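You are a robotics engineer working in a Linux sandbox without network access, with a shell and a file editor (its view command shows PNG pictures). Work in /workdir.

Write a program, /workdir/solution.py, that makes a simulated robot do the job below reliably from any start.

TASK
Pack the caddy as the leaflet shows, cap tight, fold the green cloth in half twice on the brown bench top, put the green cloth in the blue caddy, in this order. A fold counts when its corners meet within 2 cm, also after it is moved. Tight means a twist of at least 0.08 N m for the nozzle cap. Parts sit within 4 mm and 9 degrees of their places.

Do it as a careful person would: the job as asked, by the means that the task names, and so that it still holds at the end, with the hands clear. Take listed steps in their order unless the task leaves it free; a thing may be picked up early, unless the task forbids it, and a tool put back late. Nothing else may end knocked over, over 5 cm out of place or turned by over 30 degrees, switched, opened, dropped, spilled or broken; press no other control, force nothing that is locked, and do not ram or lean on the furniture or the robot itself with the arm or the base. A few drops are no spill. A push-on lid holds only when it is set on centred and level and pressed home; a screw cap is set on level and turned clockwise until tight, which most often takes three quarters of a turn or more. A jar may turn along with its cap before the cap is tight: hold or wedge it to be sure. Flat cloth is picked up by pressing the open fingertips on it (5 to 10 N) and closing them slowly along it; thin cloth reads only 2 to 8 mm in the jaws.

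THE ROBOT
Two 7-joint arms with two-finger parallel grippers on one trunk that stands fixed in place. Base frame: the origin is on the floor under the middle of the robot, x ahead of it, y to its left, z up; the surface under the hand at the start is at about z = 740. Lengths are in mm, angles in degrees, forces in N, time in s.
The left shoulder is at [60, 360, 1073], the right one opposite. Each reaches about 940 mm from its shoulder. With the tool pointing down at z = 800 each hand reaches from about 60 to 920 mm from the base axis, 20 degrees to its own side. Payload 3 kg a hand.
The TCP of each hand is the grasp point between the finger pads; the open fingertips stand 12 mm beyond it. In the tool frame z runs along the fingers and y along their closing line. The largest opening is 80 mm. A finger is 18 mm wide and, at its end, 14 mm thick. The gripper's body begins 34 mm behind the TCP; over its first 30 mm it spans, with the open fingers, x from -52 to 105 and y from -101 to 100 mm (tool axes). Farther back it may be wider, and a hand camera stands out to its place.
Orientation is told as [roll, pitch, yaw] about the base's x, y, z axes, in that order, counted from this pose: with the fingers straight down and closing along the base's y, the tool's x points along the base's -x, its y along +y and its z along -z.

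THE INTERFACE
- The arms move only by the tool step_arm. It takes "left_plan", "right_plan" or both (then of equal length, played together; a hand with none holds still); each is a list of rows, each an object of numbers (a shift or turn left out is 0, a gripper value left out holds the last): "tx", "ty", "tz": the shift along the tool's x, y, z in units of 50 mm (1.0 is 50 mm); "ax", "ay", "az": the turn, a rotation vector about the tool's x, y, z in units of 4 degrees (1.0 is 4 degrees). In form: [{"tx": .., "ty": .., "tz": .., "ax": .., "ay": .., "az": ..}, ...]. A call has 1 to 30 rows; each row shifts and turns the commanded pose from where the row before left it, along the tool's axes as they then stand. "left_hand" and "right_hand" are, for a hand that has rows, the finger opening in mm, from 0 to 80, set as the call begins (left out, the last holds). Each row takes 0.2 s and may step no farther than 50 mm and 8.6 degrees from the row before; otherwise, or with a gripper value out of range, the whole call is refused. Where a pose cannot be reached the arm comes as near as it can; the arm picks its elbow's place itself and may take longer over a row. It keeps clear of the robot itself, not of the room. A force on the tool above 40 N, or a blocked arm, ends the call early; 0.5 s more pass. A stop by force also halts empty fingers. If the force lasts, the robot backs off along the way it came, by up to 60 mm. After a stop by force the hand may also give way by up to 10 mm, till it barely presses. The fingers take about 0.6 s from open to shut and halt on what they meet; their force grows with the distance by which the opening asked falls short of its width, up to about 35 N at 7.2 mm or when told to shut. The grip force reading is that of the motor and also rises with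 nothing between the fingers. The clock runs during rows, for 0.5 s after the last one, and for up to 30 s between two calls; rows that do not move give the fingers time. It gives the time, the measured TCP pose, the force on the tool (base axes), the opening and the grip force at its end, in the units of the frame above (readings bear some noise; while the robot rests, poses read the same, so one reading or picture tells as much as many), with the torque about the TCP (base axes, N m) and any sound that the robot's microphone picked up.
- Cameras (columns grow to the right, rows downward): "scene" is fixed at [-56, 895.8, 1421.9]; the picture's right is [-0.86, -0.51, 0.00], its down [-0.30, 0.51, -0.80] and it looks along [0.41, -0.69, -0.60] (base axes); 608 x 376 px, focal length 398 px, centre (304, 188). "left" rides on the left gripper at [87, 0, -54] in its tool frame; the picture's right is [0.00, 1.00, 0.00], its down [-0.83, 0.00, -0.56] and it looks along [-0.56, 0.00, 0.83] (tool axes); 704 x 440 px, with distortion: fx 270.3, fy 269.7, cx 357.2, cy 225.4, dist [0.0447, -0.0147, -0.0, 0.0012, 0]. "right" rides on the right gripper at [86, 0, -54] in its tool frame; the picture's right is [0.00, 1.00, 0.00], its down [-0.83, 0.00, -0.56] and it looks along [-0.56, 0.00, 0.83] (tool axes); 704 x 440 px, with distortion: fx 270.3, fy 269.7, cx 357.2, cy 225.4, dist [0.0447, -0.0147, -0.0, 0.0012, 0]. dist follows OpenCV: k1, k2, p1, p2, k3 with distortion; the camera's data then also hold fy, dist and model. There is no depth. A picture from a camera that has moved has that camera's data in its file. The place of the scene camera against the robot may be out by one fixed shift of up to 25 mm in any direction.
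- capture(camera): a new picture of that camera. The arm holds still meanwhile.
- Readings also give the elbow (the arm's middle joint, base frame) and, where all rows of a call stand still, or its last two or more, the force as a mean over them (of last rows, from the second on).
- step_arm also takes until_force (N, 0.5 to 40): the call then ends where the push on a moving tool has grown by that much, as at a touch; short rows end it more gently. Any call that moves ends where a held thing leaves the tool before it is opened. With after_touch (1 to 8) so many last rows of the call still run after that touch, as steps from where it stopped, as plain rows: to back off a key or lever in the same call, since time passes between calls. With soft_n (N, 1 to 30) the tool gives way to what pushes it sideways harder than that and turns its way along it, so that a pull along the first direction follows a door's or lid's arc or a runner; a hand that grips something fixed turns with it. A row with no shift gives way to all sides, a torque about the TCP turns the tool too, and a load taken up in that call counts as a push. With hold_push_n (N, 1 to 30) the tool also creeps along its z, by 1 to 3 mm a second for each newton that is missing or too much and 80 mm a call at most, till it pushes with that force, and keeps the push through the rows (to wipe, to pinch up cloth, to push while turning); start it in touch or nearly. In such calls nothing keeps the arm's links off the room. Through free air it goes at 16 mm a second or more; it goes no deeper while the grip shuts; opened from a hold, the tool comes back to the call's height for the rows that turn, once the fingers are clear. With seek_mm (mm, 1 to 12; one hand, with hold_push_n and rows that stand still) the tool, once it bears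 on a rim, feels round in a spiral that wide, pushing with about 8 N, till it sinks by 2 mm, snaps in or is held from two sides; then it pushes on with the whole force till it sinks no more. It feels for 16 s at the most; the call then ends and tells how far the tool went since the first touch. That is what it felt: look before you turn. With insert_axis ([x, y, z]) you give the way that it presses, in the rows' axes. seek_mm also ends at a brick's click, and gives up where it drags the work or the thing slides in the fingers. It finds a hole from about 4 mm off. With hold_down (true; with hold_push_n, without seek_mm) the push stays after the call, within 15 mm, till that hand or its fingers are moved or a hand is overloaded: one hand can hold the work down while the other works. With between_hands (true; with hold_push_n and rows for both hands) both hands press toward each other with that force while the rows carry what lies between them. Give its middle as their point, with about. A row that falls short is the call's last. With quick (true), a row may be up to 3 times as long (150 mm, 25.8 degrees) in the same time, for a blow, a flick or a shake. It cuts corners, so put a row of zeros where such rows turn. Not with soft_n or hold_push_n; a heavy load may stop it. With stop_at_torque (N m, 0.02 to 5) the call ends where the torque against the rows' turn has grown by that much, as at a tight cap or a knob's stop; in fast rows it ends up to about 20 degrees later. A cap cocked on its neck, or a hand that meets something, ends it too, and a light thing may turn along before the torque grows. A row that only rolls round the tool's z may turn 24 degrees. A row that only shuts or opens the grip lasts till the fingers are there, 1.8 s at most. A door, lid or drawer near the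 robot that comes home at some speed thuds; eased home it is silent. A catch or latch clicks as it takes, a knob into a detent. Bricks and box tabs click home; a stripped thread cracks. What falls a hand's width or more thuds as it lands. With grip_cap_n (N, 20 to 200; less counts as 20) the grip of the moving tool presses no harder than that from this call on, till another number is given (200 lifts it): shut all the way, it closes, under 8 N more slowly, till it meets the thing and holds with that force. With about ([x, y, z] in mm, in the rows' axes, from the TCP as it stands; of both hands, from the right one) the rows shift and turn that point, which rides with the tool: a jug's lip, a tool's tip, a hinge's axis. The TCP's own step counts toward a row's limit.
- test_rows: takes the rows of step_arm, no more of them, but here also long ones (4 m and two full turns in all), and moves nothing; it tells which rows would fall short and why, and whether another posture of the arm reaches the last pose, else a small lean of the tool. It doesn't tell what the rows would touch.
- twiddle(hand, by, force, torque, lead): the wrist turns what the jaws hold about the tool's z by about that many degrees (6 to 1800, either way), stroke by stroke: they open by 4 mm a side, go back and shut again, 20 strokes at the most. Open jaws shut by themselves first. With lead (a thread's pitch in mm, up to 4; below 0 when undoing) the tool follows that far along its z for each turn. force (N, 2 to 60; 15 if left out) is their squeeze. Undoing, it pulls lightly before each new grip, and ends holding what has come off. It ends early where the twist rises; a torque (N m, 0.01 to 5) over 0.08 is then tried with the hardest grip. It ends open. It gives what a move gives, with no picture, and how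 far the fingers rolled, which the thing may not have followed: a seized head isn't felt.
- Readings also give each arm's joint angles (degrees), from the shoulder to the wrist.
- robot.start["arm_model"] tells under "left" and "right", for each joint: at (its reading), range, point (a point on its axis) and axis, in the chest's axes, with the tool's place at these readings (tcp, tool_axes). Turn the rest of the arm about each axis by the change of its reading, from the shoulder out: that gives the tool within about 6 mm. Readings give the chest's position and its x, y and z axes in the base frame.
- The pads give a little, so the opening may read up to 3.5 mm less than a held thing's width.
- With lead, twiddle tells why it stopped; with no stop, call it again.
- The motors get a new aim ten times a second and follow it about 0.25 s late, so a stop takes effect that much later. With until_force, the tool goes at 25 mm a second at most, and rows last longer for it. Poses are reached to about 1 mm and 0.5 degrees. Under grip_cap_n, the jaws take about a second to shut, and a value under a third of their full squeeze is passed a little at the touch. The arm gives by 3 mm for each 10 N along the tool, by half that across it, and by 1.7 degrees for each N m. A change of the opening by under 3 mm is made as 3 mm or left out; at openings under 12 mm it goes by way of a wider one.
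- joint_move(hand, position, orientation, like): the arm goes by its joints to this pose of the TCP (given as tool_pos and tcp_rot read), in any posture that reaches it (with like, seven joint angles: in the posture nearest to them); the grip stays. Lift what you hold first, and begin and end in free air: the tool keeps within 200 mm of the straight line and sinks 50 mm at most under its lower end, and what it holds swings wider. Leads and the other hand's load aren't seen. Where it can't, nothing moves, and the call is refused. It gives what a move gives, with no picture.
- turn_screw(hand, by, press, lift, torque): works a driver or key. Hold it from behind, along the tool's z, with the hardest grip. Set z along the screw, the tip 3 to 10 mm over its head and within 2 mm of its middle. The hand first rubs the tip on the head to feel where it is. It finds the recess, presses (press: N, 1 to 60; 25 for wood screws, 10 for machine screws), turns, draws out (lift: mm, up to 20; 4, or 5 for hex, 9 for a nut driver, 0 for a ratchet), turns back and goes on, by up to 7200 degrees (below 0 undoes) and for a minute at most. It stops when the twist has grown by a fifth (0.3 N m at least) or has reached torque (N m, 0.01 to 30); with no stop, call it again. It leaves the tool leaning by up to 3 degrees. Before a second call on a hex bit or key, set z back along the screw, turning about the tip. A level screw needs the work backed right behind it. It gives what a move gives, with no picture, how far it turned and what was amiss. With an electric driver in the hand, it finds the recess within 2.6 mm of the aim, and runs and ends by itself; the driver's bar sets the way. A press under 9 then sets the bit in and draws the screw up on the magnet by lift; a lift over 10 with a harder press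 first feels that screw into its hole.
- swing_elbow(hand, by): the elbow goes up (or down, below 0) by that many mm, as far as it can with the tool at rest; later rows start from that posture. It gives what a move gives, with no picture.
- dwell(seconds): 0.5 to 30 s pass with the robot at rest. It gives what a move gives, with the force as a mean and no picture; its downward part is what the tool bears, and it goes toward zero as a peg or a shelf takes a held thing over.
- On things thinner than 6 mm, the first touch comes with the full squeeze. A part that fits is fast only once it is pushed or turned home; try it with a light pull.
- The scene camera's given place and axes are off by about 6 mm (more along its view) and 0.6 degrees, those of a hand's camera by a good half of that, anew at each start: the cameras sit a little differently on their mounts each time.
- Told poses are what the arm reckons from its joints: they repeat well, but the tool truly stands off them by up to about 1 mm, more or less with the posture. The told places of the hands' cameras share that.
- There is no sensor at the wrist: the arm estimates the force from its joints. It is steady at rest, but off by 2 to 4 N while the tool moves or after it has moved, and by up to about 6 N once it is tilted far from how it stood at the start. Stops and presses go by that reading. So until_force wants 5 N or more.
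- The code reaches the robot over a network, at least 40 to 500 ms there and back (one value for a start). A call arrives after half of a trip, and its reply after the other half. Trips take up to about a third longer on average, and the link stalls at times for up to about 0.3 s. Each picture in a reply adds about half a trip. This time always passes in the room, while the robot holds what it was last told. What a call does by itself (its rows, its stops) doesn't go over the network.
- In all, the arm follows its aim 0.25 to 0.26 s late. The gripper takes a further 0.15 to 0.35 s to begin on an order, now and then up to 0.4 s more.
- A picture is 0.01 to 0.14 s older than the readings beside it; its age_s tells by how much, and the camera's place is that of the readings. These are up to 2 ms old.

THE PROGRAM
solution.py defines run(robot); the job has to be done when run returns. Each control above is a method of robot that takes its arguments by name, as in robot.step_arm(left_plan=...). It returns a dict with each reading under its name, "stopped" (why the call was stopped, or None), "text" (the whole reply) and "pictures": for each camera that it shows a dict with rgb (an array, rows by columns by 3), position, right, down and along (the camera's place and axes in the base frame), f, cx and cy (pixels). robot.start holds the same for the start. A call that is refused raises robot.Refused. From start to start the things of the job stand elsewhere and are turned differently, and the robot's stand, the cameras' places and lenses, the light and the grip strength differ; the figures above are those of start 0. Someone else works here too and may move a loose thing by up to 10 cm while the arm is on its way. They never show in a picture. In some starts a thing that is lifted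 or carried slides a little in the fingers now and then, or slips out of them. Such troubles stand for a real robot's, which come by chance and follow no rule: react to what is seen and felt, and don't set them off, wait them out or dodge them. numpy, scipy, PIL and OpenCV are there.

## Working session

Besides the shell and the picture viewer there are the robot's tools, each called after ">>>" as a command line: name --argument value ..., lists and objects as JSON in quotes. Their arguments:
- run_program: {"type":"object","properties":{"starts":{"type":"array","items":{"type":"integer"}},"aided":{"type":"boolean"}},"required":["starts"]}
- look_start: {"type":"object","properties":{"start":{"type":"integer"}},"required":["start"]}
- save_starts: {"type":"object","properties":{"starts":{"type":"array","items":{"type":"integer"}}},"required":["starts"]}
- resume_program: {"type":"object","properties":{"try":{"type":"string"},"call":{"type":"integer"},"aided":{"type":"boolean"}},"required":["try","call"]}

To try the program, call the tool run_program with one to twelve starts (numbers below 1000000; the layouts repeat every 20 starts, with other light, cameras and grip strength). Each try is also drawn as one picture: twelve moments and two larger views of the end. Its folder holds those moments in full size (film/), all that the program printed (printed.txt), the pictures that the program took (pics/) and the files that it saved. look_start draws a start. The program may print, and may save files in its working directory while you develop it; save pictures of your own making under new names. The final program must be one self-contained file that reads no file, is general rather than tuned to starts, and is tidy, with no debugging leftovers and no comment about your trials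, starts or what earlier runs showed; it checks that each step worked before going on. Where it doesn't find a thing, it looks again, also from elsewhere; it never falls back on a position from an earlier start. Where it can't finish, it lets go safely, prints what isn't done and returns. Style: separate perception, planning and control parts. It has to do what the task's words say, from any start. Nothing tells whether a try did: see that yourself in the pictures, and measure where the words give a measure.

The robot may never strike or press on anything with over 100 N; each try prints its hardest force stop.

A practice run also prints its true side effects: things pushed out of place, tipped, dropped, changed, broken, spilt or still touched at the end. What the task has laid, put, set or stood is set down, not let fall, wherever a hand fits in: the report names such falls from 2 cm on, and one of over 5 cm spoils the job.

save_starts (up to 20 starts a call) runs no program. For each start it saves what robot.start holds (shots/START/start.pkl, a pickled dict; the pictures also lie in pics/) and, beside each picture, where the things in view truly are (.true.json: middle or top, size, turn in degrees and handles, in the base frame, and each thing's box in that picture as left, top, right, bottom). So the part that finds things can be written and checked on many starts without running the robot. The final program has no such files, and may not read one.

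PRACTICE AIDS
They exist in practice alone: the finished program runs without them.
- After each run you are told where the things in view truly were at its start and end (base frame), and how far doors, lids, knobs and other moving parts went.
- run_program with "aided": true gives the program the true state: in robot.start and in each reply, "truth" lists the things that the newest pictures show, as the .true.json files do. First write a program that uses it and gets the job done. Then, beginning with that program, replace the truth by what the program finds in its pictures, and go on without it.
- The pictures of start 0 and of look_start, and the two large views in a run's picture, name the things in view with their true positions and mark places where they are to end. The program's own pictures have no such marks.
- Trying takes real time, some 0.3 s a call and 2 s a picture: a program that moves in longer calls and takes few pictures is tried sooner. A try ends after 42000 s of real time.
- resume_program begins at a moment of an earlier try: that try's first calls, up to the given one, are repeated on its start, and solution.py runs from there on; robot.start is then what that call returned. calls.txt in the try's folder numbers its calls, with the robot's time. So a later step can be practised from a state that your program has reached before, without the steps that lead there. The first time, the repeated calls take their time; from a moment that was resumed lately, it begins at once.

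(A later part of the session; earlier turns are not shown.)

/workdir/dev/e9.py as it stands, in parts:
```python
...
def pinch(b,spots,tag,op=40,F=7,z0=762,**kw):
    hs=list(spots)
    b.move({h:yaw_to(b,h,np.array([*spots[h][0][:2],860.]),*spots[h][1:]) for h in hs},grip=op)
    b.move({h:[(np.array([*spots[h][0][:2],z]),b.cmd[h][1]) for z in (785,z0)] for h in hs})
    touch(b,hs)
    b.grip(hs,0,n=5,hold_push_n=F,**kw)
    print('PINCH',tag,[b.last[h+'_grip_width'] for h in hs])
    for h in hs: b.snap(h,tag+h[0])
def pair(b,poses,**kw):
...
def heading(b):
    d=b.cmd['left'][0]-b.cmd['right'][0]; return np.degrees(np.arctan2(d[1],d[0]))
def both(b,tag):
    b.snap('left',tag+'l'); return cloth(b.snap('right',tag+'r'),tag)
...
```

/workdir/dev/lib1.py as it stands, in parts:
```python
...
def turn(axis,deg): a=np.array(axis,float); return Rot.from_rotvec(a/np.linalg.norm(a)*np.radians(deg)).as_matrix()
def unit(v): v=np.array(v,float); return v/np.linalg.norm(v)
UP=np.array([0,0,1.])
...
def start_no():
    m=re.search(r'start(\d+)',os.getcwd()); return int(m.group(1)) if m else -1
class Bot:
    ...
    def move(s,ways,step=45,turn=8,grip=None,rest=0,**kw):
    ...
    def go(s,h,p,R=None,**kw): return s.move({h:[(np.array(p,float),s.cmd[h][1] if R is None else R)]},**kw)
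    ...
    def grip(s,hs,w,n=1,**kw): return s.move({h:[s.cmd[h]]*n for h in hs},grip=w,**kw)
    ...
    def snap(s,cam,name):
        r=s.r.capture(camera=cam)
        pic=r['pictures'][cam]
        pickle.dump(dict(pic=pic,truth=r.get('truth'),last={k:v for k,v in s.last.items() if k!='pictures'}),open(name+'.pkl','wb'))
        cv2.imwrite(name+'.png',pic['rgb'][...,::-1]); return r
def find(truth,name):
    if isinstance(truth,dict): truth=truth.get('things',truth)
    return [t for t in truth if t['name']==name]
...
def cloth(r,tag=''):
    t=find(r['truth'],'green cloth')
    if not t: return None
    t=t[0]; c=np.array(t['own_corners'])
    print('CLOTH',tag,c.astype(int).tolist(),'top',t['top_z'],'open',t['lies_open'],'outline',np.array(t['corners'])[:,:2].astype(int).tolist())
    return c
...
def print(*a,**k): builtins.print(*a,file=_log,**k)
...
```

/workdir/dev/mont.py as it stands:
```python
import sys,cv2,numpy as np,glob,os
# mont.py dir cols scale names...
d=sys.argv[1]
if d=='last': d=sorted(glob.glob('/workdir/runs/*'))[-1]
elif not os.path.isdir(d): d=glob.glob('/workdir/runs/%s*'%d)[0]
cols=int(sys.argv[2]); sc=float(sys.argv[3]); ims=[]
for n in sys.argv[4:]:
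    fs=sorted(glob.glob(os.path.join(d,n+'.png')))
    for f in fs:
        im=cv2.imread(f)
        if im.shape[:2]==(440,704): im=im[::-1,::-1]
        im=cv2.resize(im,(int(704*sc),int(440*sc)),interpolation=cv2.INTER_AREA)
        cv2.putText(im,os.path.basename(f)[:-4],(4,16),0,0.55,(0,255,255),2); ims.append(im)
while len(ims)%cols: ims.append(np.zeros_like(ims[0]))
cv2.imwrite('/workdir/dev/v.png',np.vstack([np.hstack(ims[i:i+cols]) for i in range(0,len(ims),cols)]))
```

>>> run_program --starts '[0,20,40,60,80,100]' --aided true

```text
start 0: the program ran to its end; ended at 106 s after 53 calls; force stops 0; side effects: none; picture: runs/013_start0/film.png
truly, at the start (base frame, mm): square bottle middle [741.0, -323.0, 795.0], turned -169.0 degrees; round brush middle [453.0, -270.0, 808.0], turned -90.0 degrees; flat pencil middle [407.0, -270.0, 806.0], turned -90.0 degrees; clamp pad middle [301.0, -324.0, 770.0], turned -11.0 degrees; clamp pad middle [604.0, -280.0, 770.0], turned -74.0 degrees; nozzle cap middle [601.0, -163.0, 755.0], turned -84.0 degrees; green cloth middle [484.0, 323.0, 741.0], its own corners [[299.0, 512.0, 741.0], [262.0, 192.0, 741.0], [662.0, 142.0, 741.0], [698.0, 462.0, 741.0]], 100% lying open; brown bench top top [595.0, 135.0, 740.0], turned -90.0 degrees; blue caddy top [420.0, -25.0, 746.0], turned -90.0 degrees; tip block middle [563.0, -390.0, 760.0], turned -90.0 degrees; root block middle [578.0, -465.0, 757.0], turned -90.0 degrees; green rib middle [371.0, -372.0, 761.0], turned -90.0 degrees; blue caddy middle [420.0, -60.0, 761.0], turned -90.0 degrees; leaflet middle [793.0, -24.0, 873.0], turned -90.0 degrees; black rib middle [366.0, -409.0, 761.0], turned -90.0 degrees; hinge bracket middle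 [548.0, -520.0, 754.0], turned -90.0 degrees
truly, at the end (base frame, mm): square bottle middle [741.0, -323.0, 795.0], turned -169.0 degrees; round brush middle [453.0, -270.0, 808.0], turned -90.0 degrees; flat pencil middle [407.0, -270.0, 806.0], turned -90.0 degrees; clamp pad middle [604.0, -280.0, 770.0], turned -74.0 degrees; nozzle cap middle [601.0, -163.0, 755.0], turned -84.0 degrees; green cloth middle [475.0, -61.0, 769.0], its own corners [[512.0, -10.0, 747.0], [485.0, 8.0, 747.0], [464.0, 22.0, 750.0], [505.0, -45.0, 747.0]], 14% lying open; brown bench top top [595.0, 135.0, 740.0], turned -90.0 degrees; blue caddy top [420.0, -25.0, 746.0], turned -90.0 degrees; blue caddy middle [420.0, -60.0, 761.0], turned -90.0 degrees; leaflet middle [793.0, -24.0, 873.0], turned -90.0 degrees; tip block middle [563.0, -390.0, 760.0], turned -90.0 degrees

start 20: the program ran to its end; ended at 98 s after 53 calls; force stops 0; side effects: none; picture: runs/013_start20/film.png
truly, at the start (base frame, mm): square bottle middle [741.0, -323.0, 795.0], turned -169.0 degrees; round brush middle [453.0, -270.0, 808.0], turned -90.0 degrees; flat pencil middle [407.0, -270.0, 806.0], turned -90.0 degrees; clamp pad middle [301.0, -324.0, 770.0], turned -11.0 degrees; clamp pad middle [604.0, -280.0, 770.0], turned -74.0 degrees; nozzle cap middle [601.0, -163.0, 755.0], turned -84.0 degrees; green cloth middle [484.0, 323.0, 741.0], its own corners [[299.0, 512.0, 741.0], [262.0, 192.0, 741.0], [662.0, 142.0, 741.0], [698.0, 462.0, 741.0]], 100% lying open; brown bench top top [595.0, 135.0, 740.0], turned -90.0 degrees; blue caddy top [420.0, -25.0, 746.0], turned -90.0 degrees; tip block middle [563.0, -390.0, 760.0], turned -90.0 degrees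; leaflet middle [793.0, -24.0, 873.0], turned -90.0 degrees; root block middle [578.0, -465.0, 757.0], turned -90.0 degrees; blue caddy middle [420.0, -60.0, 761.0], turned -90.0 degrees; hinge bracket middle [548.0, -520.0, 754.0], turned -90.0 degrees; green rib middle [371.0, -372.0, 761.0], turned -90.0 degrees; black rib middle [366.0, -409.0, 761.0], turned -90.0 degrees
truly, at the end (base frame, mm): square bottle middle [741.0, -323.0, 795.0], turned -169.0 degrees; round brush middle [453.0, -270.0, 808.0], turned -90.0 degrees; flat pencil middle [407.0, -270.0, 806.0], turned -90.0 degrees; clamp pad middle [604.0, -280.0, 770.0], turned -74.0 degrees; nozzle cap middle [601.0, -163.0, 755.0], turned -84.0 degrees; green cloth middle [570.0, 250.0, 755.0], its own corners [[649.0, 255.0, 741.0], [520.0, 219.0, 741.0], [632.0, 117.0, 741.0], [634.0, 126.0, 742.0]], 28% lying open; brown bench top top [595.0, 135.0, 740.0], turned -90.0 degrees; blue caddy top [420.0, -25.0, 746.0], turned -90.0 degrees; blue caddy middle [420.0, -60.0, 761.0], turned -90.0 degrees; leaflet middle [793.0, -24.0, 873.0], turned -90.0 degrees; green rib middle [371.0, -372.0, 761.0], turned -90.0 degrees; tip block middle [563.0, -390.0, 760.0], turned -90.0 degrees

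start 40: the program ran to its end; ended at 92 s after 53 calls; force stops 0; side effects: none; picture: runs/013_start40/film.png
truly, at the start (base frame, mm): square bottle middle [741.0, -323.0, 795.0], turned -169.0 degrees; round brush middle [453.0, -270.0, 808.0], turned -90.0 degrees; flat pencil middle [407.0, -270.0, 806.0], turned -90.0 degrees; clamp pad middle [301.0, -324.0, 770.0], turned -11.0 degrees; clamp pad middle [604.0, -280.0, 770.0], turned -74.0 degrees; nozzle cap middle [601.0, -163.0, 755.0], turned -84.0 degrees; green cloth middle [484.0, 323.0, 741.0], its own corners [[299.0, 512.0, 741.0], [262.0, 192.0, 741.0], [662.0, 142.0, 741.0], [698.0, 462.0, 741.0]], 100% lying open; brown bench top top [595.0, 135.0, 740.0], turned -90.0 degrees; blue caddy top [420.0, -25.0, 746.0], turned -90.0 degrees; blue caddy middle [420.0, -60.0, 761.0], turned -90.0 degrees; leaflet middle [793.0, -24.0, 873.0], turned -90.0 degrees; tip block middle [563.0, -390.0, 760.0], turned -90.0 degrees; green rib middle [371.0, -372.0, 761.0], turned -90.0 degrees; black rib middle [366.0, -409.0, 761.0], turned -90.0 degrees; red rib middle [377.0, -446.0, 761.0], turned -90.0 degrees; root block middle [578.0, -465.0, 757.0], turned -90.0 degrees
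truly, at the end (base frame, mm): square bottle middle [741.0, -323.0, 795.0], turned -169.0 degrees; round brush middle [453.0, -270.0, 808.0], turned -90.0 degrees; flat pencil middle [407.0, -270.0, 806.0], turned -90.0 degrees; clamp pad middle [301.0, -324.0, 770.0], turned -11.0 degrees; clamp pad middle [604.0, -280.0, 770.0], turned -74.0 degrees; nozzle cap middle [601.0, -163.0, 755.0], turned -84.0 degrees; green cloth middle [420.0, -28.0, 759.0], its own corners [[312.0, -81.0, 747.0], [329.0, -85.0, 747.0], [317.0, -69.0, 747.0], [315.0, -70.0, 750.0]], 19% lying open; brown bench top top [595.0, 135.0, 740.0], turned -90.0 degrees; blue caddy top [420.0, -25.0, 746.0], turned -90.0 degrees; blue caddy middle [420.0, -60.0, 761.0], turned -90.0 degrees; leaflet middle [793.0, -24.0, 873.0], turned -90.0 degrees; green rib middle [371.0, -372.0, 761.0], turned -90.0 degrees; tip block middle [563.0, -390.0, 760.0], turned -90.0 degrees; black rib middle [366.0, -409.0, 761.0], turned -90.0 degrees

start 60: the program ran to its end; ended at 95 s after 53 calls; force stops 0; side effects: none; picture: runs/013_start60/film.png
truly, at the start (base frame, mm): square bottle middle [741.0, -323.0, 795.0], turned -169.0 degrees; round brush middle [453.0, -270.0, 808.0], turned -90.0 degrees; flat pencil middle [407.0, -270.0, 806.0], turned -90.0 degrees; clamp pad middle [301.0, -324.0, 770.0], turned -11.0 degrees; clamp pad middle [604.0, -280.0, 770.0], turned -74.0 degrees; nozzle cap middle [601.0, -163.0, 755.0], turned -84.0 degrees; green cloth middle [484.0, 323.0, 741.0], its own corners [[299.0, 512.0, 741.0], [262.0, 192.0, 741.0], [662.0, 142.0, 741.0], [698.0, 462.0, 741.0]], 100% lying open; brown bench top top [595.0, 135.0, 740.0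], turned -90.0 degrees; blue caddy top [420.0, -25.0, 746.0], turned -90.0 degrees; tip block middle [563.0, -390.0, 760.0], turned -90.0 degrees; root block middle [578.0, -465.0, 757.0], turned -90.0 degrees; leaflet middle [793.0, -24.0, 873.0], turned -90.0 degrees; hinge bracket middle [548.0, -520.0, 754.0], turned -90.0 degrees; blue caddy middle [420.0, -60.0, 761.0], turned -90.0 degrees; green rib middle [371.0, -372.0, 761.0], turned -90.0 degrees; black rib middle [366.0, -409.0, 761.0], turned -90.0 degrees
truly, at the end (base frame, mm): square bottle middle [741.0, -323.0, 795.0], turned -169.0 degrees; round brush middle [453.0, -270.0, 808.0], turned -90.0 degrees; clamp pad middle [301.0, -324.0, 770.0], turned -11.0 degrees; clamp pad middle [604.0, -280.0, 770.0], turned -74.0 degrees; nozzle cap middle [601.0, -163.0, 755.0], turned -84.0 degrees; green cloth middle [413.0, -19.0, 752.0], its own corners [[332.0, -102.0, 750.0], [322.0, -99.0, 749.0], [305.0, -99.0, 747.0], [334.0, -91.0, 753.0]], 28% lying open; brown bench top top [595.0, 135.0, 740.0], turned -90.0 degrees; blue caddy top [419.0, -19.0, 746.0], turned -90.0 degrees; blue caddy middle [419.0, -54.0, 761.0], turned -90.0 degrees; leaflet middle [793.0, -24.0, 873.0], turned -90.0 degrees; green rib middle [371.0, -372.0, 761.0], turned -90.0 degrees

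start 80: the program ran to its end; ended at 96 s after 53 calls; force stops 0; side effects: none; picture: runs/013_start80/film.png
truly, at the start (base frame, mm): square bottle middle [740.0, -323.0, 795.0], turned -169.0 degrees; round brush middle [453.0, -270.0, 808.0], turned -90.0 degrees; flat pencil middle [407.0, -270.0, 806.0], turned -90.0 degrees; clamp pad middle [301.0, -324.0, 770.0], turned -11.0 degrees; clamp pad middle [603.0, -280.0, 770.0], turned -74.0 degrees; nozzle cap middle [601.0, -163.0, 755.0], turned -84.0 degrees; green cloth middle [484.0, 323.0, 741.0], its own corners [[299.0, 512.0, 741.0], [262.0, 192.0, 741.0], [662.0, 142.0, 741.0], [698.0, 461.0, 741.0]], 100% lying open; brown bench top top [595.0, 135.0, 740.0], turned -90.0 degrees; blue caddy top [420.0, -25.0, 746.0], turned -90.0 degrees; blue caddy middle [420.0, -60.0, 761.0], turned -90.0 degrees; tip block middle [562.0, -391.0, 760.0], turned -90.0 degrees; green rib middle [371.0, -372.0, 761.0], turned -90.0 degrees; black rib middle [366.0, -409.0, 761.0], turned -90.0 degrees; leaflet middle [793.0, -25.0, 873.0], turned -90.0 degrees; root block middle [578.0, -465.0, 757.0], turned -90.0 degrees; red rib middle [376.0, -446.0, 761.0], turned -90.0 degrees
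truly, at the end (base frame, mm): square bottle middle [740.0, -323.0, 795.0], turned -169.0 degrees; round brush middle [453.0, -270.0, 808.0], turned -90.0 degrees; flat pencil middle [407.0, -270.0, 806.0], turned -90.0 degrees; clamp pad middle [301.0, -324.0, 770.0], turned -11.0 degrees; clamp pad middle [603.0, -280.0, 770.0], turned -74.0 degrees; nozzle cap middle [601.0, -163.0, 755.0], turned -84.0 degrees; green cloth middle [432.0, -36.0, 764.0], its own corners [[466.0, -75.0, 747.0], [477.0, -75.0, 749.0], [416.0, -51.0, 747.0], [336.0, -91.0, 747.0]], 20% lying open; brown bench top top [595.0, 135.0, 740.0], turned -90.0 degrees; blue caddy top [420.0, -25.0, 746.0], turned -90.0 degrees; blue caddy middle [420.0, -60.0, 761.0], turned -90.0 degrees; leaflet middle [793.0, -25.0, 873.0], turned -90.0 degrees; green rib middle [371.0, -372.0, 761.0], turned -90.0 degrees; tip block middle [562.0, -391.0, 760.0], turned -90.0 degrees

start 100: the program ran to its end; ended at 101 s after 53 calls; force stops 1, the hardest at 40 N; side effects: none; picture: runs/013_start100/film.png
truly, at the start (base frame, mm): square bottle middle [741.0, -323.0, 795.0], turned -169.0 degrees; round brush middle [453.0, -270.0, 808.0], turned -90.0 degrees; flat pencil middle [407.0, -270.0, 806.0], turned -90.0 degrees; clamp pad middle [301.0, -324.0, 770.0], turned -11.0 degrees; clamp pad middle [604.0, -280.0, 770.0], turned -74.0 degrees; nozzle cap middle [601.0, -163.0, 755.0], turned -84.0 degrees; green cloth middle [484.0, 323.0, 741.0], its own corners [[299.0, 512.0, 741.0], [262.0, 192.0, 741.0], [662.0, 142.0, 741.0], [698.0, 462.0, 741.0]], 100% lying open; brown bench top top [595.0, 135.0, 740.0], turned -90.0 degrees; blue caddy top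 [420.0, -25.0, 746.0], turned -90.0 degrees; tip block middle [563.0, -390.0, 760.0], turned -90.0 degrees; root block middle [578.0, -465.0, 757.0], turned -90.0 degrees; blue caddy middle [420.0, -60.0, 761.0], turned -90.0 degrees; green rib middle [371.0, -372.0, 761.0], turned -90.0 degrees; leaflet middle [793.0, -24.0, 873.0], turned -90.0 degrees; black rib middle [366.0, -409.0, 761.0], turned -90.0 degrees; hinge bracket middle [548.0, -520.0, 754.0], turned -90.0 degrees
truly, at the end (base frame, mm): square bottle middle [741.0, -323.0, 795.0], turned -169.0 degrees; round brush middle [453.0, -270.0, 808.0], turned -90.0 degrees; flat pencil middle [407.0, -270.0, 806.0], turned -90.0 degrees; clamp pad middle [301.0, -324.0, 770.0], turned -11.0 degrees; clamp pad middle [604.0, -280.0, 770.0], turned -74.0 degrees; nozzle cap middle [601.0, -163.0, 755.0], turned -84.0 degrees; green cloth middle [375.0, -8.0, 767.0], its own corners [[463.0, 122.0, 747.0], [396.0, 94.0, 741.0], [355.0, -80.0, 747.0], [328.0, -117.0, 747.0]], 24% lying open; brown bench top top [595.0, 135.0, 740.0], turned -90.0 degrees; blue caddy top [420.0, -25.0, 746.0], turned -90.0 degrees; blue caddy middle [420.0, -60.0, 761.0], turned -90.0 degrees; leaflet middle [793.0, -24.0, 873.0], turned -90.0 degrees; green rib middle [371.0, -372.0, 761.0], turned -90.0 degrees; tip block middle [563.0, -390.0, 760.0], turned -90.0 degrees; black rib middle [366.0, -409.0, 761.0], turned -90.0 degrees
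```

```bash
cd /workdir; for d in runs/013_*; do echo $d; grep -E "FOLD|FINAL|PINCH|CLOTH (b1|b21|c1|c21)|TXT.*reach" $d/log.txt | sed 's/outline.*//' | cut -c1-160; done
```

```text
runs/013_start0
PINCH a0 [2.8, 2.8]
FOLD1 [ 9.  4. -2.] [ 8.  3. -1.]
PINCH b0 [8.4, 5.0]
CLOTH b1 [[687, 142, 743], [647, 155, 742], [649, 131, 753], [684, 136, 764]] top 911.0 open 0.1 
CLOTH b21 [[635, 131, 741], [638, 147, 741], [585, 128, 741], [618, 123, 743]] top 777.0 open 0.28 
FOLD2 56.302753041036986
PINCH c0 [0.0, 3.1]
CLOTH c1 [[511, -11, 747], [489, 5, 747], [468, 18, 748], [505, -41, 747]] top 920.0 open 0.14 
CLOTH c21 [[512, -10, 747], [485, 8, 747], [464, 22, 750], [505, -45, 747]] top 809.0 open 0.14 
FINAL 78.60661549767933 [[92.0, 15.0, 747.0], [65.0, 33.0, 747.0], [44.0, 47.0, 750.0], [85.0, -20.0, 747.0]]
runs/013_start100
PINCH a0 [3.0, 2.2]
   TXT ['right hand out of reach, approached as far as the arm can: row 14 (row 14: the arm is stretched; short by 5.0 mm and 1.0 degrees)']
   TXT ['right hand out of reach, approached as far as the arm can: row 1 (row 1: the arm is stretched; short by 26.0 mm and 0.0 degrees)']
FOLD1 [ 6.  4. -2.] [ 9.  5. -1.]
PINCH b0 [2.2, 3.0]
CLOTH b1 [[649, 246, 741], [525, 225, 742], [636, 74, 773], [707, 116, 765]] top 918.0 open 0.21 
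CLOTH b21 [[648, 243, 741], [515, 202, 741], [628, 79, 741], [642, 113, 742]] top 783.0 open 0.32 
FOLD2 167.0269439342048
PINCH c0 [1.9, 1.1]
CLOTH c1 [[475, 125, 745], [426, 89, 741], [357, -80, 747], [325, -109, 754]] top 914.0 open 0.21 
CLOTH c21 [[463, 122, 747], [396, 94, 741], [355, -80, 747], [328, -117, 747]] top 822.0 open 0.24 
FINAL 274.4922585429323 [[43.0, 147.0, 747.0], [-24.0, 119.0, 741.0], [-65.0, -55.0, 747.0], [-92.0, -92.0, 747.0]]
runs/013_start20
PINCH a0 [2.7, 2.7]
   TXT ['right hand out of reach, approached as far as the arm can: row 16 (row 16: the arm is stretched; short by 16.0 mm and 0.0 degrees)']
   TXT ['right hand out of reach, approached as far as the arm can: row 1 (row 1: the arm is stretched; short by 27.0 mm and 0.0 degrees)']
FOLD1 [ 6.  4. -2.] [ 6.  2. -1.]
PINCH b0 [6.2, 3.5]
CLOTH b1 [[652, 260, 741], [524, 232, 742], [672, 113, 750], [673, 132, 750]] top 908.0 open 0.18 
CLOTH b21 [[649, 255, 741], [520, 219, 741], [633, 117, 741], [635, 126, 742]] top 797.0 open 0.28 
FOLD2 152.22680447279973
PINCH c0 [0.0, 0.0]
CLOTH c1 [[649, 255, 741], [520, 219, 741], [632, 117, 741], [634, 126, 742]] top 797.0 open 0.28 
CLOTH c21 [[649, 255, 741], [520, 219, 741], [632, 117, 741], [634, 126, 742]] top 797.0 open 0.28 
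FINAL 151.4859729479928 [[229.0, 280.0, 741.0], [100.0, 244.0, 741.0], [212.0, 142.0, 741.0], [214.0, 151.0, 742.0]]
runs/013_start40
PINCH a0 [3.1, 2.8]
FOLD1 [ 5.  2. -2.] [ 6.  0. -2.]
PINCH b0 [8.1, 3.4]
CLOTH b1 [[662, 135, 741], [645, 143, 743], [643, 129, 747], [677, 128, 760]] top 905.0 open 0.07 
CLOTH b21 [[640, 124, 741], [640, 135, 741], [626, 124, 741], [625, 121, 745]] top 768.0 open 0.27 
FOLD2 20.904544960366874
PINCH c0 [7.1, 6.5]
CLOTH c1 [[312, -119, 815], [326, -113, 809], [320, -87, 822], [315, -127, 830]] top 922.0 open 0.1 
CLOTH c21 [[312, -81, 747], [329, -85, 747], [317, -69, 747], [315, -70, 750]] top 794.0 open 0.19 
FINAL 20.73644135332772 [[-108.0, -56.0, 747.0], [-91.0, -60.0, 747.0], [-103.0, -44.0, 747.0], [-105.0, -45.0, 750.0]]
runs/013_start60
PINCH a0 [4.9, 2.6]
   TXT ['right hand out of reach, approached as far as the arm can: row 16 (row 16: the arm is stretched; short by 5.0 mm and 0.0 degrees)']
   TXT ['right hand out of reach, approached as far as the arm can: row 1 (row 1: the arm is stretched; short by 26.0 mm and 0.0 degrees)']
FOLD1 [ 6.  3. -2.] [ 7.  2. -1.]
PINCH b0 [6.5, 3.4]
CLOTH b1 [[651, 149, 741], [639, 124, 741], [652, 109, 750], [701, 137, 755]] top 905.0 open 0.12 
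CLOTH b21 [[654, 121, 742], [650, 122, 741], [632, 106, 741], [641, 117, 747]] top 768.0 open 0.27 
FOLD2 26.645825188948457
PINCH c0 [3.4, 4.2]
CLOTH c1 [[326, -110, 790], [319, -108, 789], [301, -96, 789], [330, -121, 803]] top 950.0 open 0.07 
CLOTH c21 [[332, -102, 750], [322, -99, 749], [305, -99, 747], [334, -91, 753]] top 779.0 open 0.28 
FINAL 30.675723300355934 [[-88.0, -77.0, 750.0], [-98.0, -74.0, 749.0], [-115.0, -74.0, 747.0], [-86.0, -66.0, 753.0]]
runs/013_start80
PINCH a0 [3.2, 2.8]
FOLD1 [ 7.  3. -2.] [ 9.  1. -1.]
PINCH b0 [7.6, 3.6]
CLOTH b1 [[658, 130, 741], [639, 140, 742], [642, 127, 752], [677, 126, 760]] top 907.0 open 0.09 
CLOTH b21 [[646, 122, 741], [647, 141, 741], [619, 121, 741], [631, 120, 743]] top 771.0 open 0.26 
FOLD2 34.40930106817051
PINCH c0 [2.4, 7.2]
CLOTH c1 [[466, -74, 747], [476, -76, 747], [413, -55, 747], [327, -112, 809]] top 931.0 open 0.11 
CLOTH c21 [[466, -75, 747], [477, -75, 749], [416, -51, 747], [336, -91, 747]] top 802.0 open 0.2 
FINAL 141.9189909772473 [[46.0, -50.0, 747.0], [57.0, -50.0, 749.0], [-4.0, -26.0, 747.0], [-84.0, -66.0, 747.0]]
```

```bash
cd /workdir; python3 dev/mont.py 013_start40 3 0.7 'a21*' 'b0*' 'b1*' 'b20*' 'b21*' 'c0*'
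```

```text
(no output)
```

View /workdir/dev/v.png

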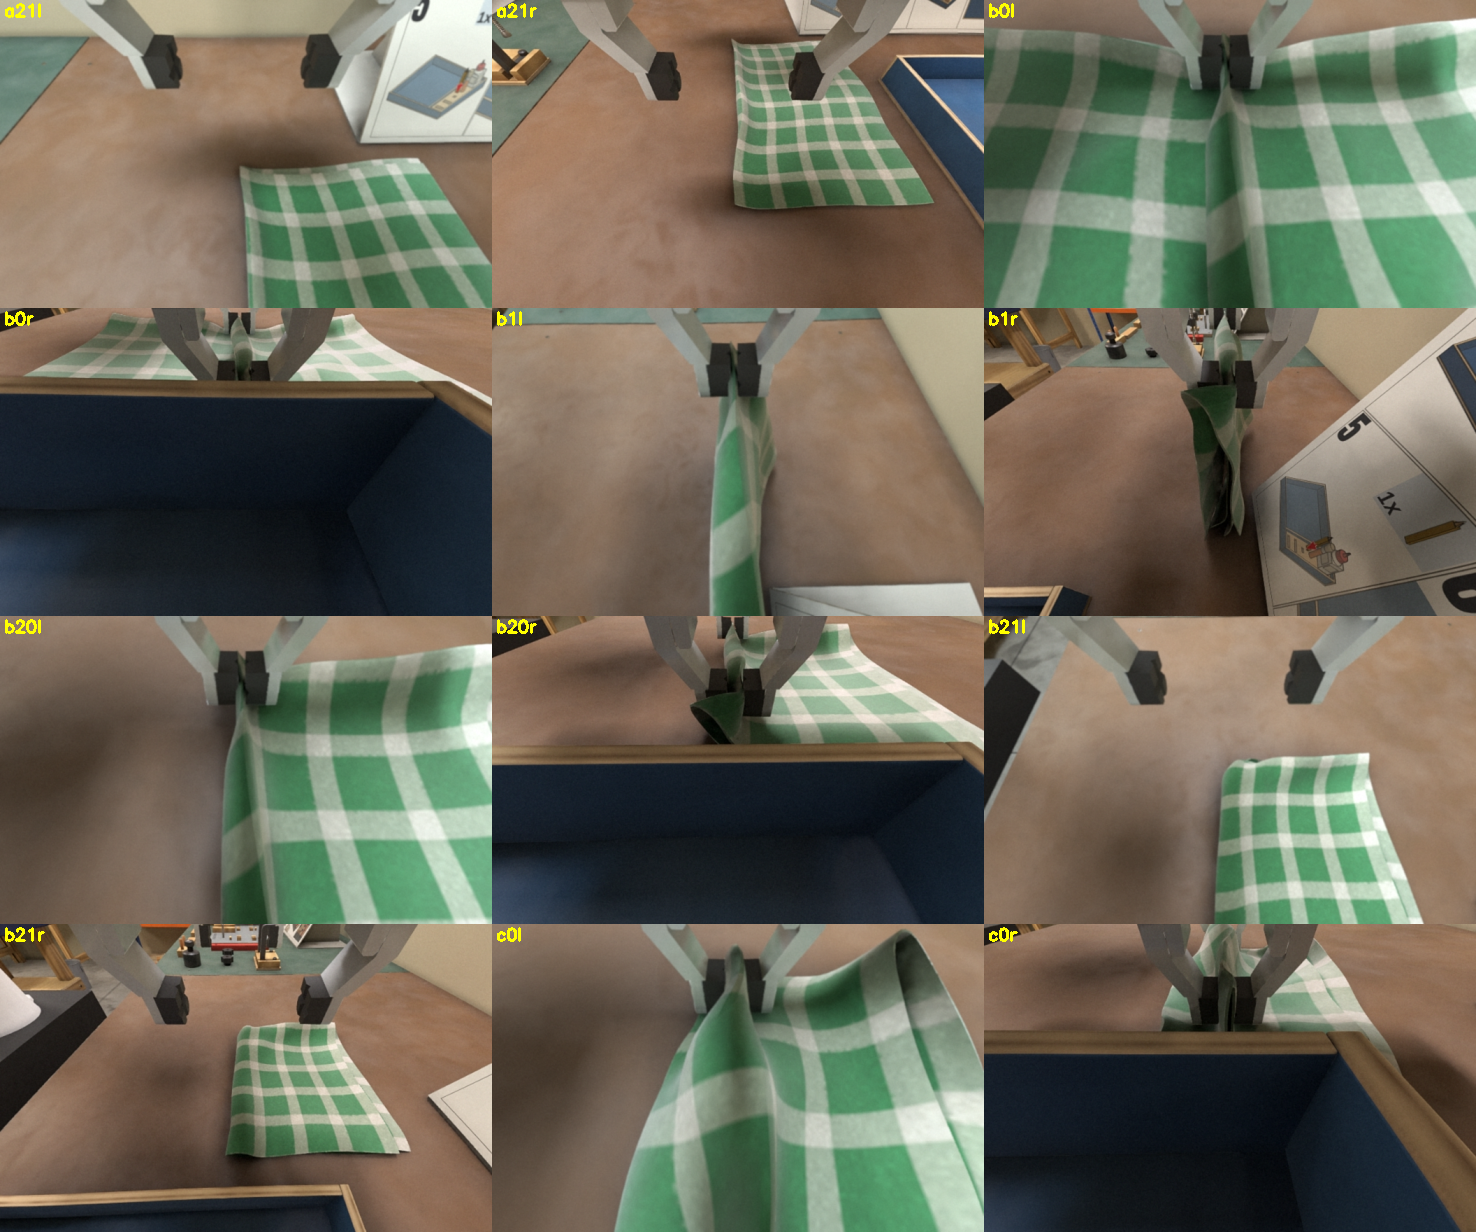

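```bash
cd /workdir
python3 - <<'E'
s=open('dev/e9.py').read()
s=s[:s.index('def both(')]+'''
def both(b,tag,hs=H):
    for h in hs: r=b.snap(h,tag+h[0])
    b.truth=r['truth']; return cloth(r,tag)
def lay(b,tag,out,L,end,lean,op,zend=25,floor=740,drag=10):
    """hanging cloth of length L below the TCP; the right hand ends at end"""
    end=np.array([*end,0.]); ax=np.cross(UP,out); start=end-out*(L-15+drag)
    off=b.cmd['left'][0]-b.cmd['right'][0]; off[2]=0; R={h:b.cmd[h][1] for h in H}
    pts=[(-25,L+22,0),(15,L-8,0),(L*.5+drag/2,L*.5+8,lean/2),(L-42+drag,zend+22,lean),(L-15+drag,zend,lean)]
    b.move({h:[(start+out*s+UP*(floor+z)+off*(h=='left'),turn(ax,t)@R[h]) for s,z,t in pts] for h in H},step=20)
    both(b,tag+'0',['right'])
    b.grip(H,op,n=2)
    b.move({h:[(b.cmd[h][0]+out*5+UP*30,b.cmd[h][1]),(b.cmd[h][0]+out*5+UP*110,R[h])] for h in H})
    return both(b,tag+'1',['right'])
def mirror(P,Q):
    """line that best reflects the points P onto Q: (point, normal)"""
    P=np.array(P)[:,:2]; Q=np.array(Q)[:,:2]; o=(P.mean(0)+Q.mean(0))/2
    zp=(P-o)@[1,1j]; zq=(Q-o)@[1,1j]; a=np.angle((zp*zq).sum())/2; n=np.array([-np.sin(a),np.cos(a),0])
    return np.array([*o,741]),n*np.sign(n[:2]@(Q-P).mean(0))
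def spread(c): return round(np.linalg.norm(c[:,None]-c[None],axis=2).max(),1)
def run(robot):
    b=Bot(robot); b.yaw={h:0 for h in H}; b.tilt={h:0 for h in H}
    n=start_no()//20
    op2,F,ins,lean,drag,op3,in3,F3=[(80,10,14,15,10,60,10,10),(70,10,14,15,10,60,20,10),(80,7,20,15,10,80,25,10),(80,14,14,30,10,70,25,7),
        (70,14,20,0,10,50,15,10),(80,10,20,15,30,80,35,10),(70,7,14,30,30,60,20,5),(80,10,28,15,10,40,10,10)][n%8]
    A,B,C,D=cloth(robot.start)
    cad=[t for t in find(robot.start['truth'],'blue caddy') if 'top' in t][0]['top']; cx,cy=cad[0],cad[1]-35
    o,nx=mirror([A,B],[D,C]); u=np.cross(UP,nx); th=np.degrees(np.arctan2(u[1],u[0])); S=20
    pinch(b,{'right':(o-u*(160-S),th),'left':(o+u*(160-S),th)},'a0',50,8)
    xm=max(cx+15,510); y0=max(cy+190,60); W=np.linalg.norm(b.cmd['left'][0]-b.cmd['right'][0])
    p=b.cmd['right'][0]; a=heading(b); L=202
    pair(b,[([p[0],p[1],740+L+25],a),([xm-W/2,y0-25,740+L+25],0)],step=30,rest=2)
    A,B,C,D=lay(b,'a2',np.array([0,1.,0]),L,[xm-W/2,y0+185],8,60)
    print('FOLD1',B-C,A-D)
    far=(A+D)/2; near=(B+C)/2
    o,nx=mirror([near,B,C],[far,A,D]); 
    if nx[0]<0: nx=-nx
    ey=np.cross(UP,nx); th=np.degrees(np.arctan2(ey[1],ey[0])); e=abs((A+B-C-D)@ey)/4
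    pinch(b,{'right':(o+ey*(e+ins),th,0),'left':(o+ey*(196-20),th,-14)},'b0',op2,F,775)
    p=b.cmd['right'][0]; a=heading(b); L=160
    pair(b,[([p[0],p[1],740+L+30],a),([660,p[1],740+L+30],90)],step=25,rest=4)
    both(b,'b1',['right'])
    c=lay(b,'b2',np.array([-1.,0,0]),L,[495-drag,p[1]],lean,60,28,drag=drag)
    print('FOLD2',spread(c),(c-c.mean(0))[:,:2].round().tolist())
    m=c.mean(0); ol=np.array(find(b.truth,'green cloth')[0]['corners']); ol=ol[np.argsort(ol[:,0])[:2]]; r,l=ol[np.argsort(ol[:,1])]
    ey=unit(l-r); ex=np.cross(ey,UP); th=np.degrees(np.arctan2(ey[1],ey[0])); print('crease',r,l)
    pinch(b,{'right':(r+ey*18+ex*in3,th,0),'left':(l-ey*20+ex*in3,th,-14)},'c0',op3,F3,782)
    W=np.linalg.norm(b.cmd['left'][0]-b.cmd['right'][0])
    p=b.cmd['right'][0]; L=150; a=heading(b)
    pair(b,[([p[0]+30,p[1],810],a),([p[0]+100,p[1],740+L+70],a)],step=25)
    b.go('right',b.cmd['right'][0],turn(b.cmd['right'][1][:,1],-10)@b.cmd['right'][1])
    pair(b,[([cx-W/2,cy-45,740+L+70],0)],step=25,rest=3)
    both(b,'c1',['right'])
    c=lay(b,'c2',np.array([0,1.,0]),L,[cx-W/2,cy+100],5,40,30,746,5)
    print('FINAL',spread(c),(c-[cx,cy+35,0]).tolist())
'''
open('dev/e11.py','w').write(s)
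E
cat dev/lib1.py dev/e11.py > solution.py
```

```text
(no output)
```

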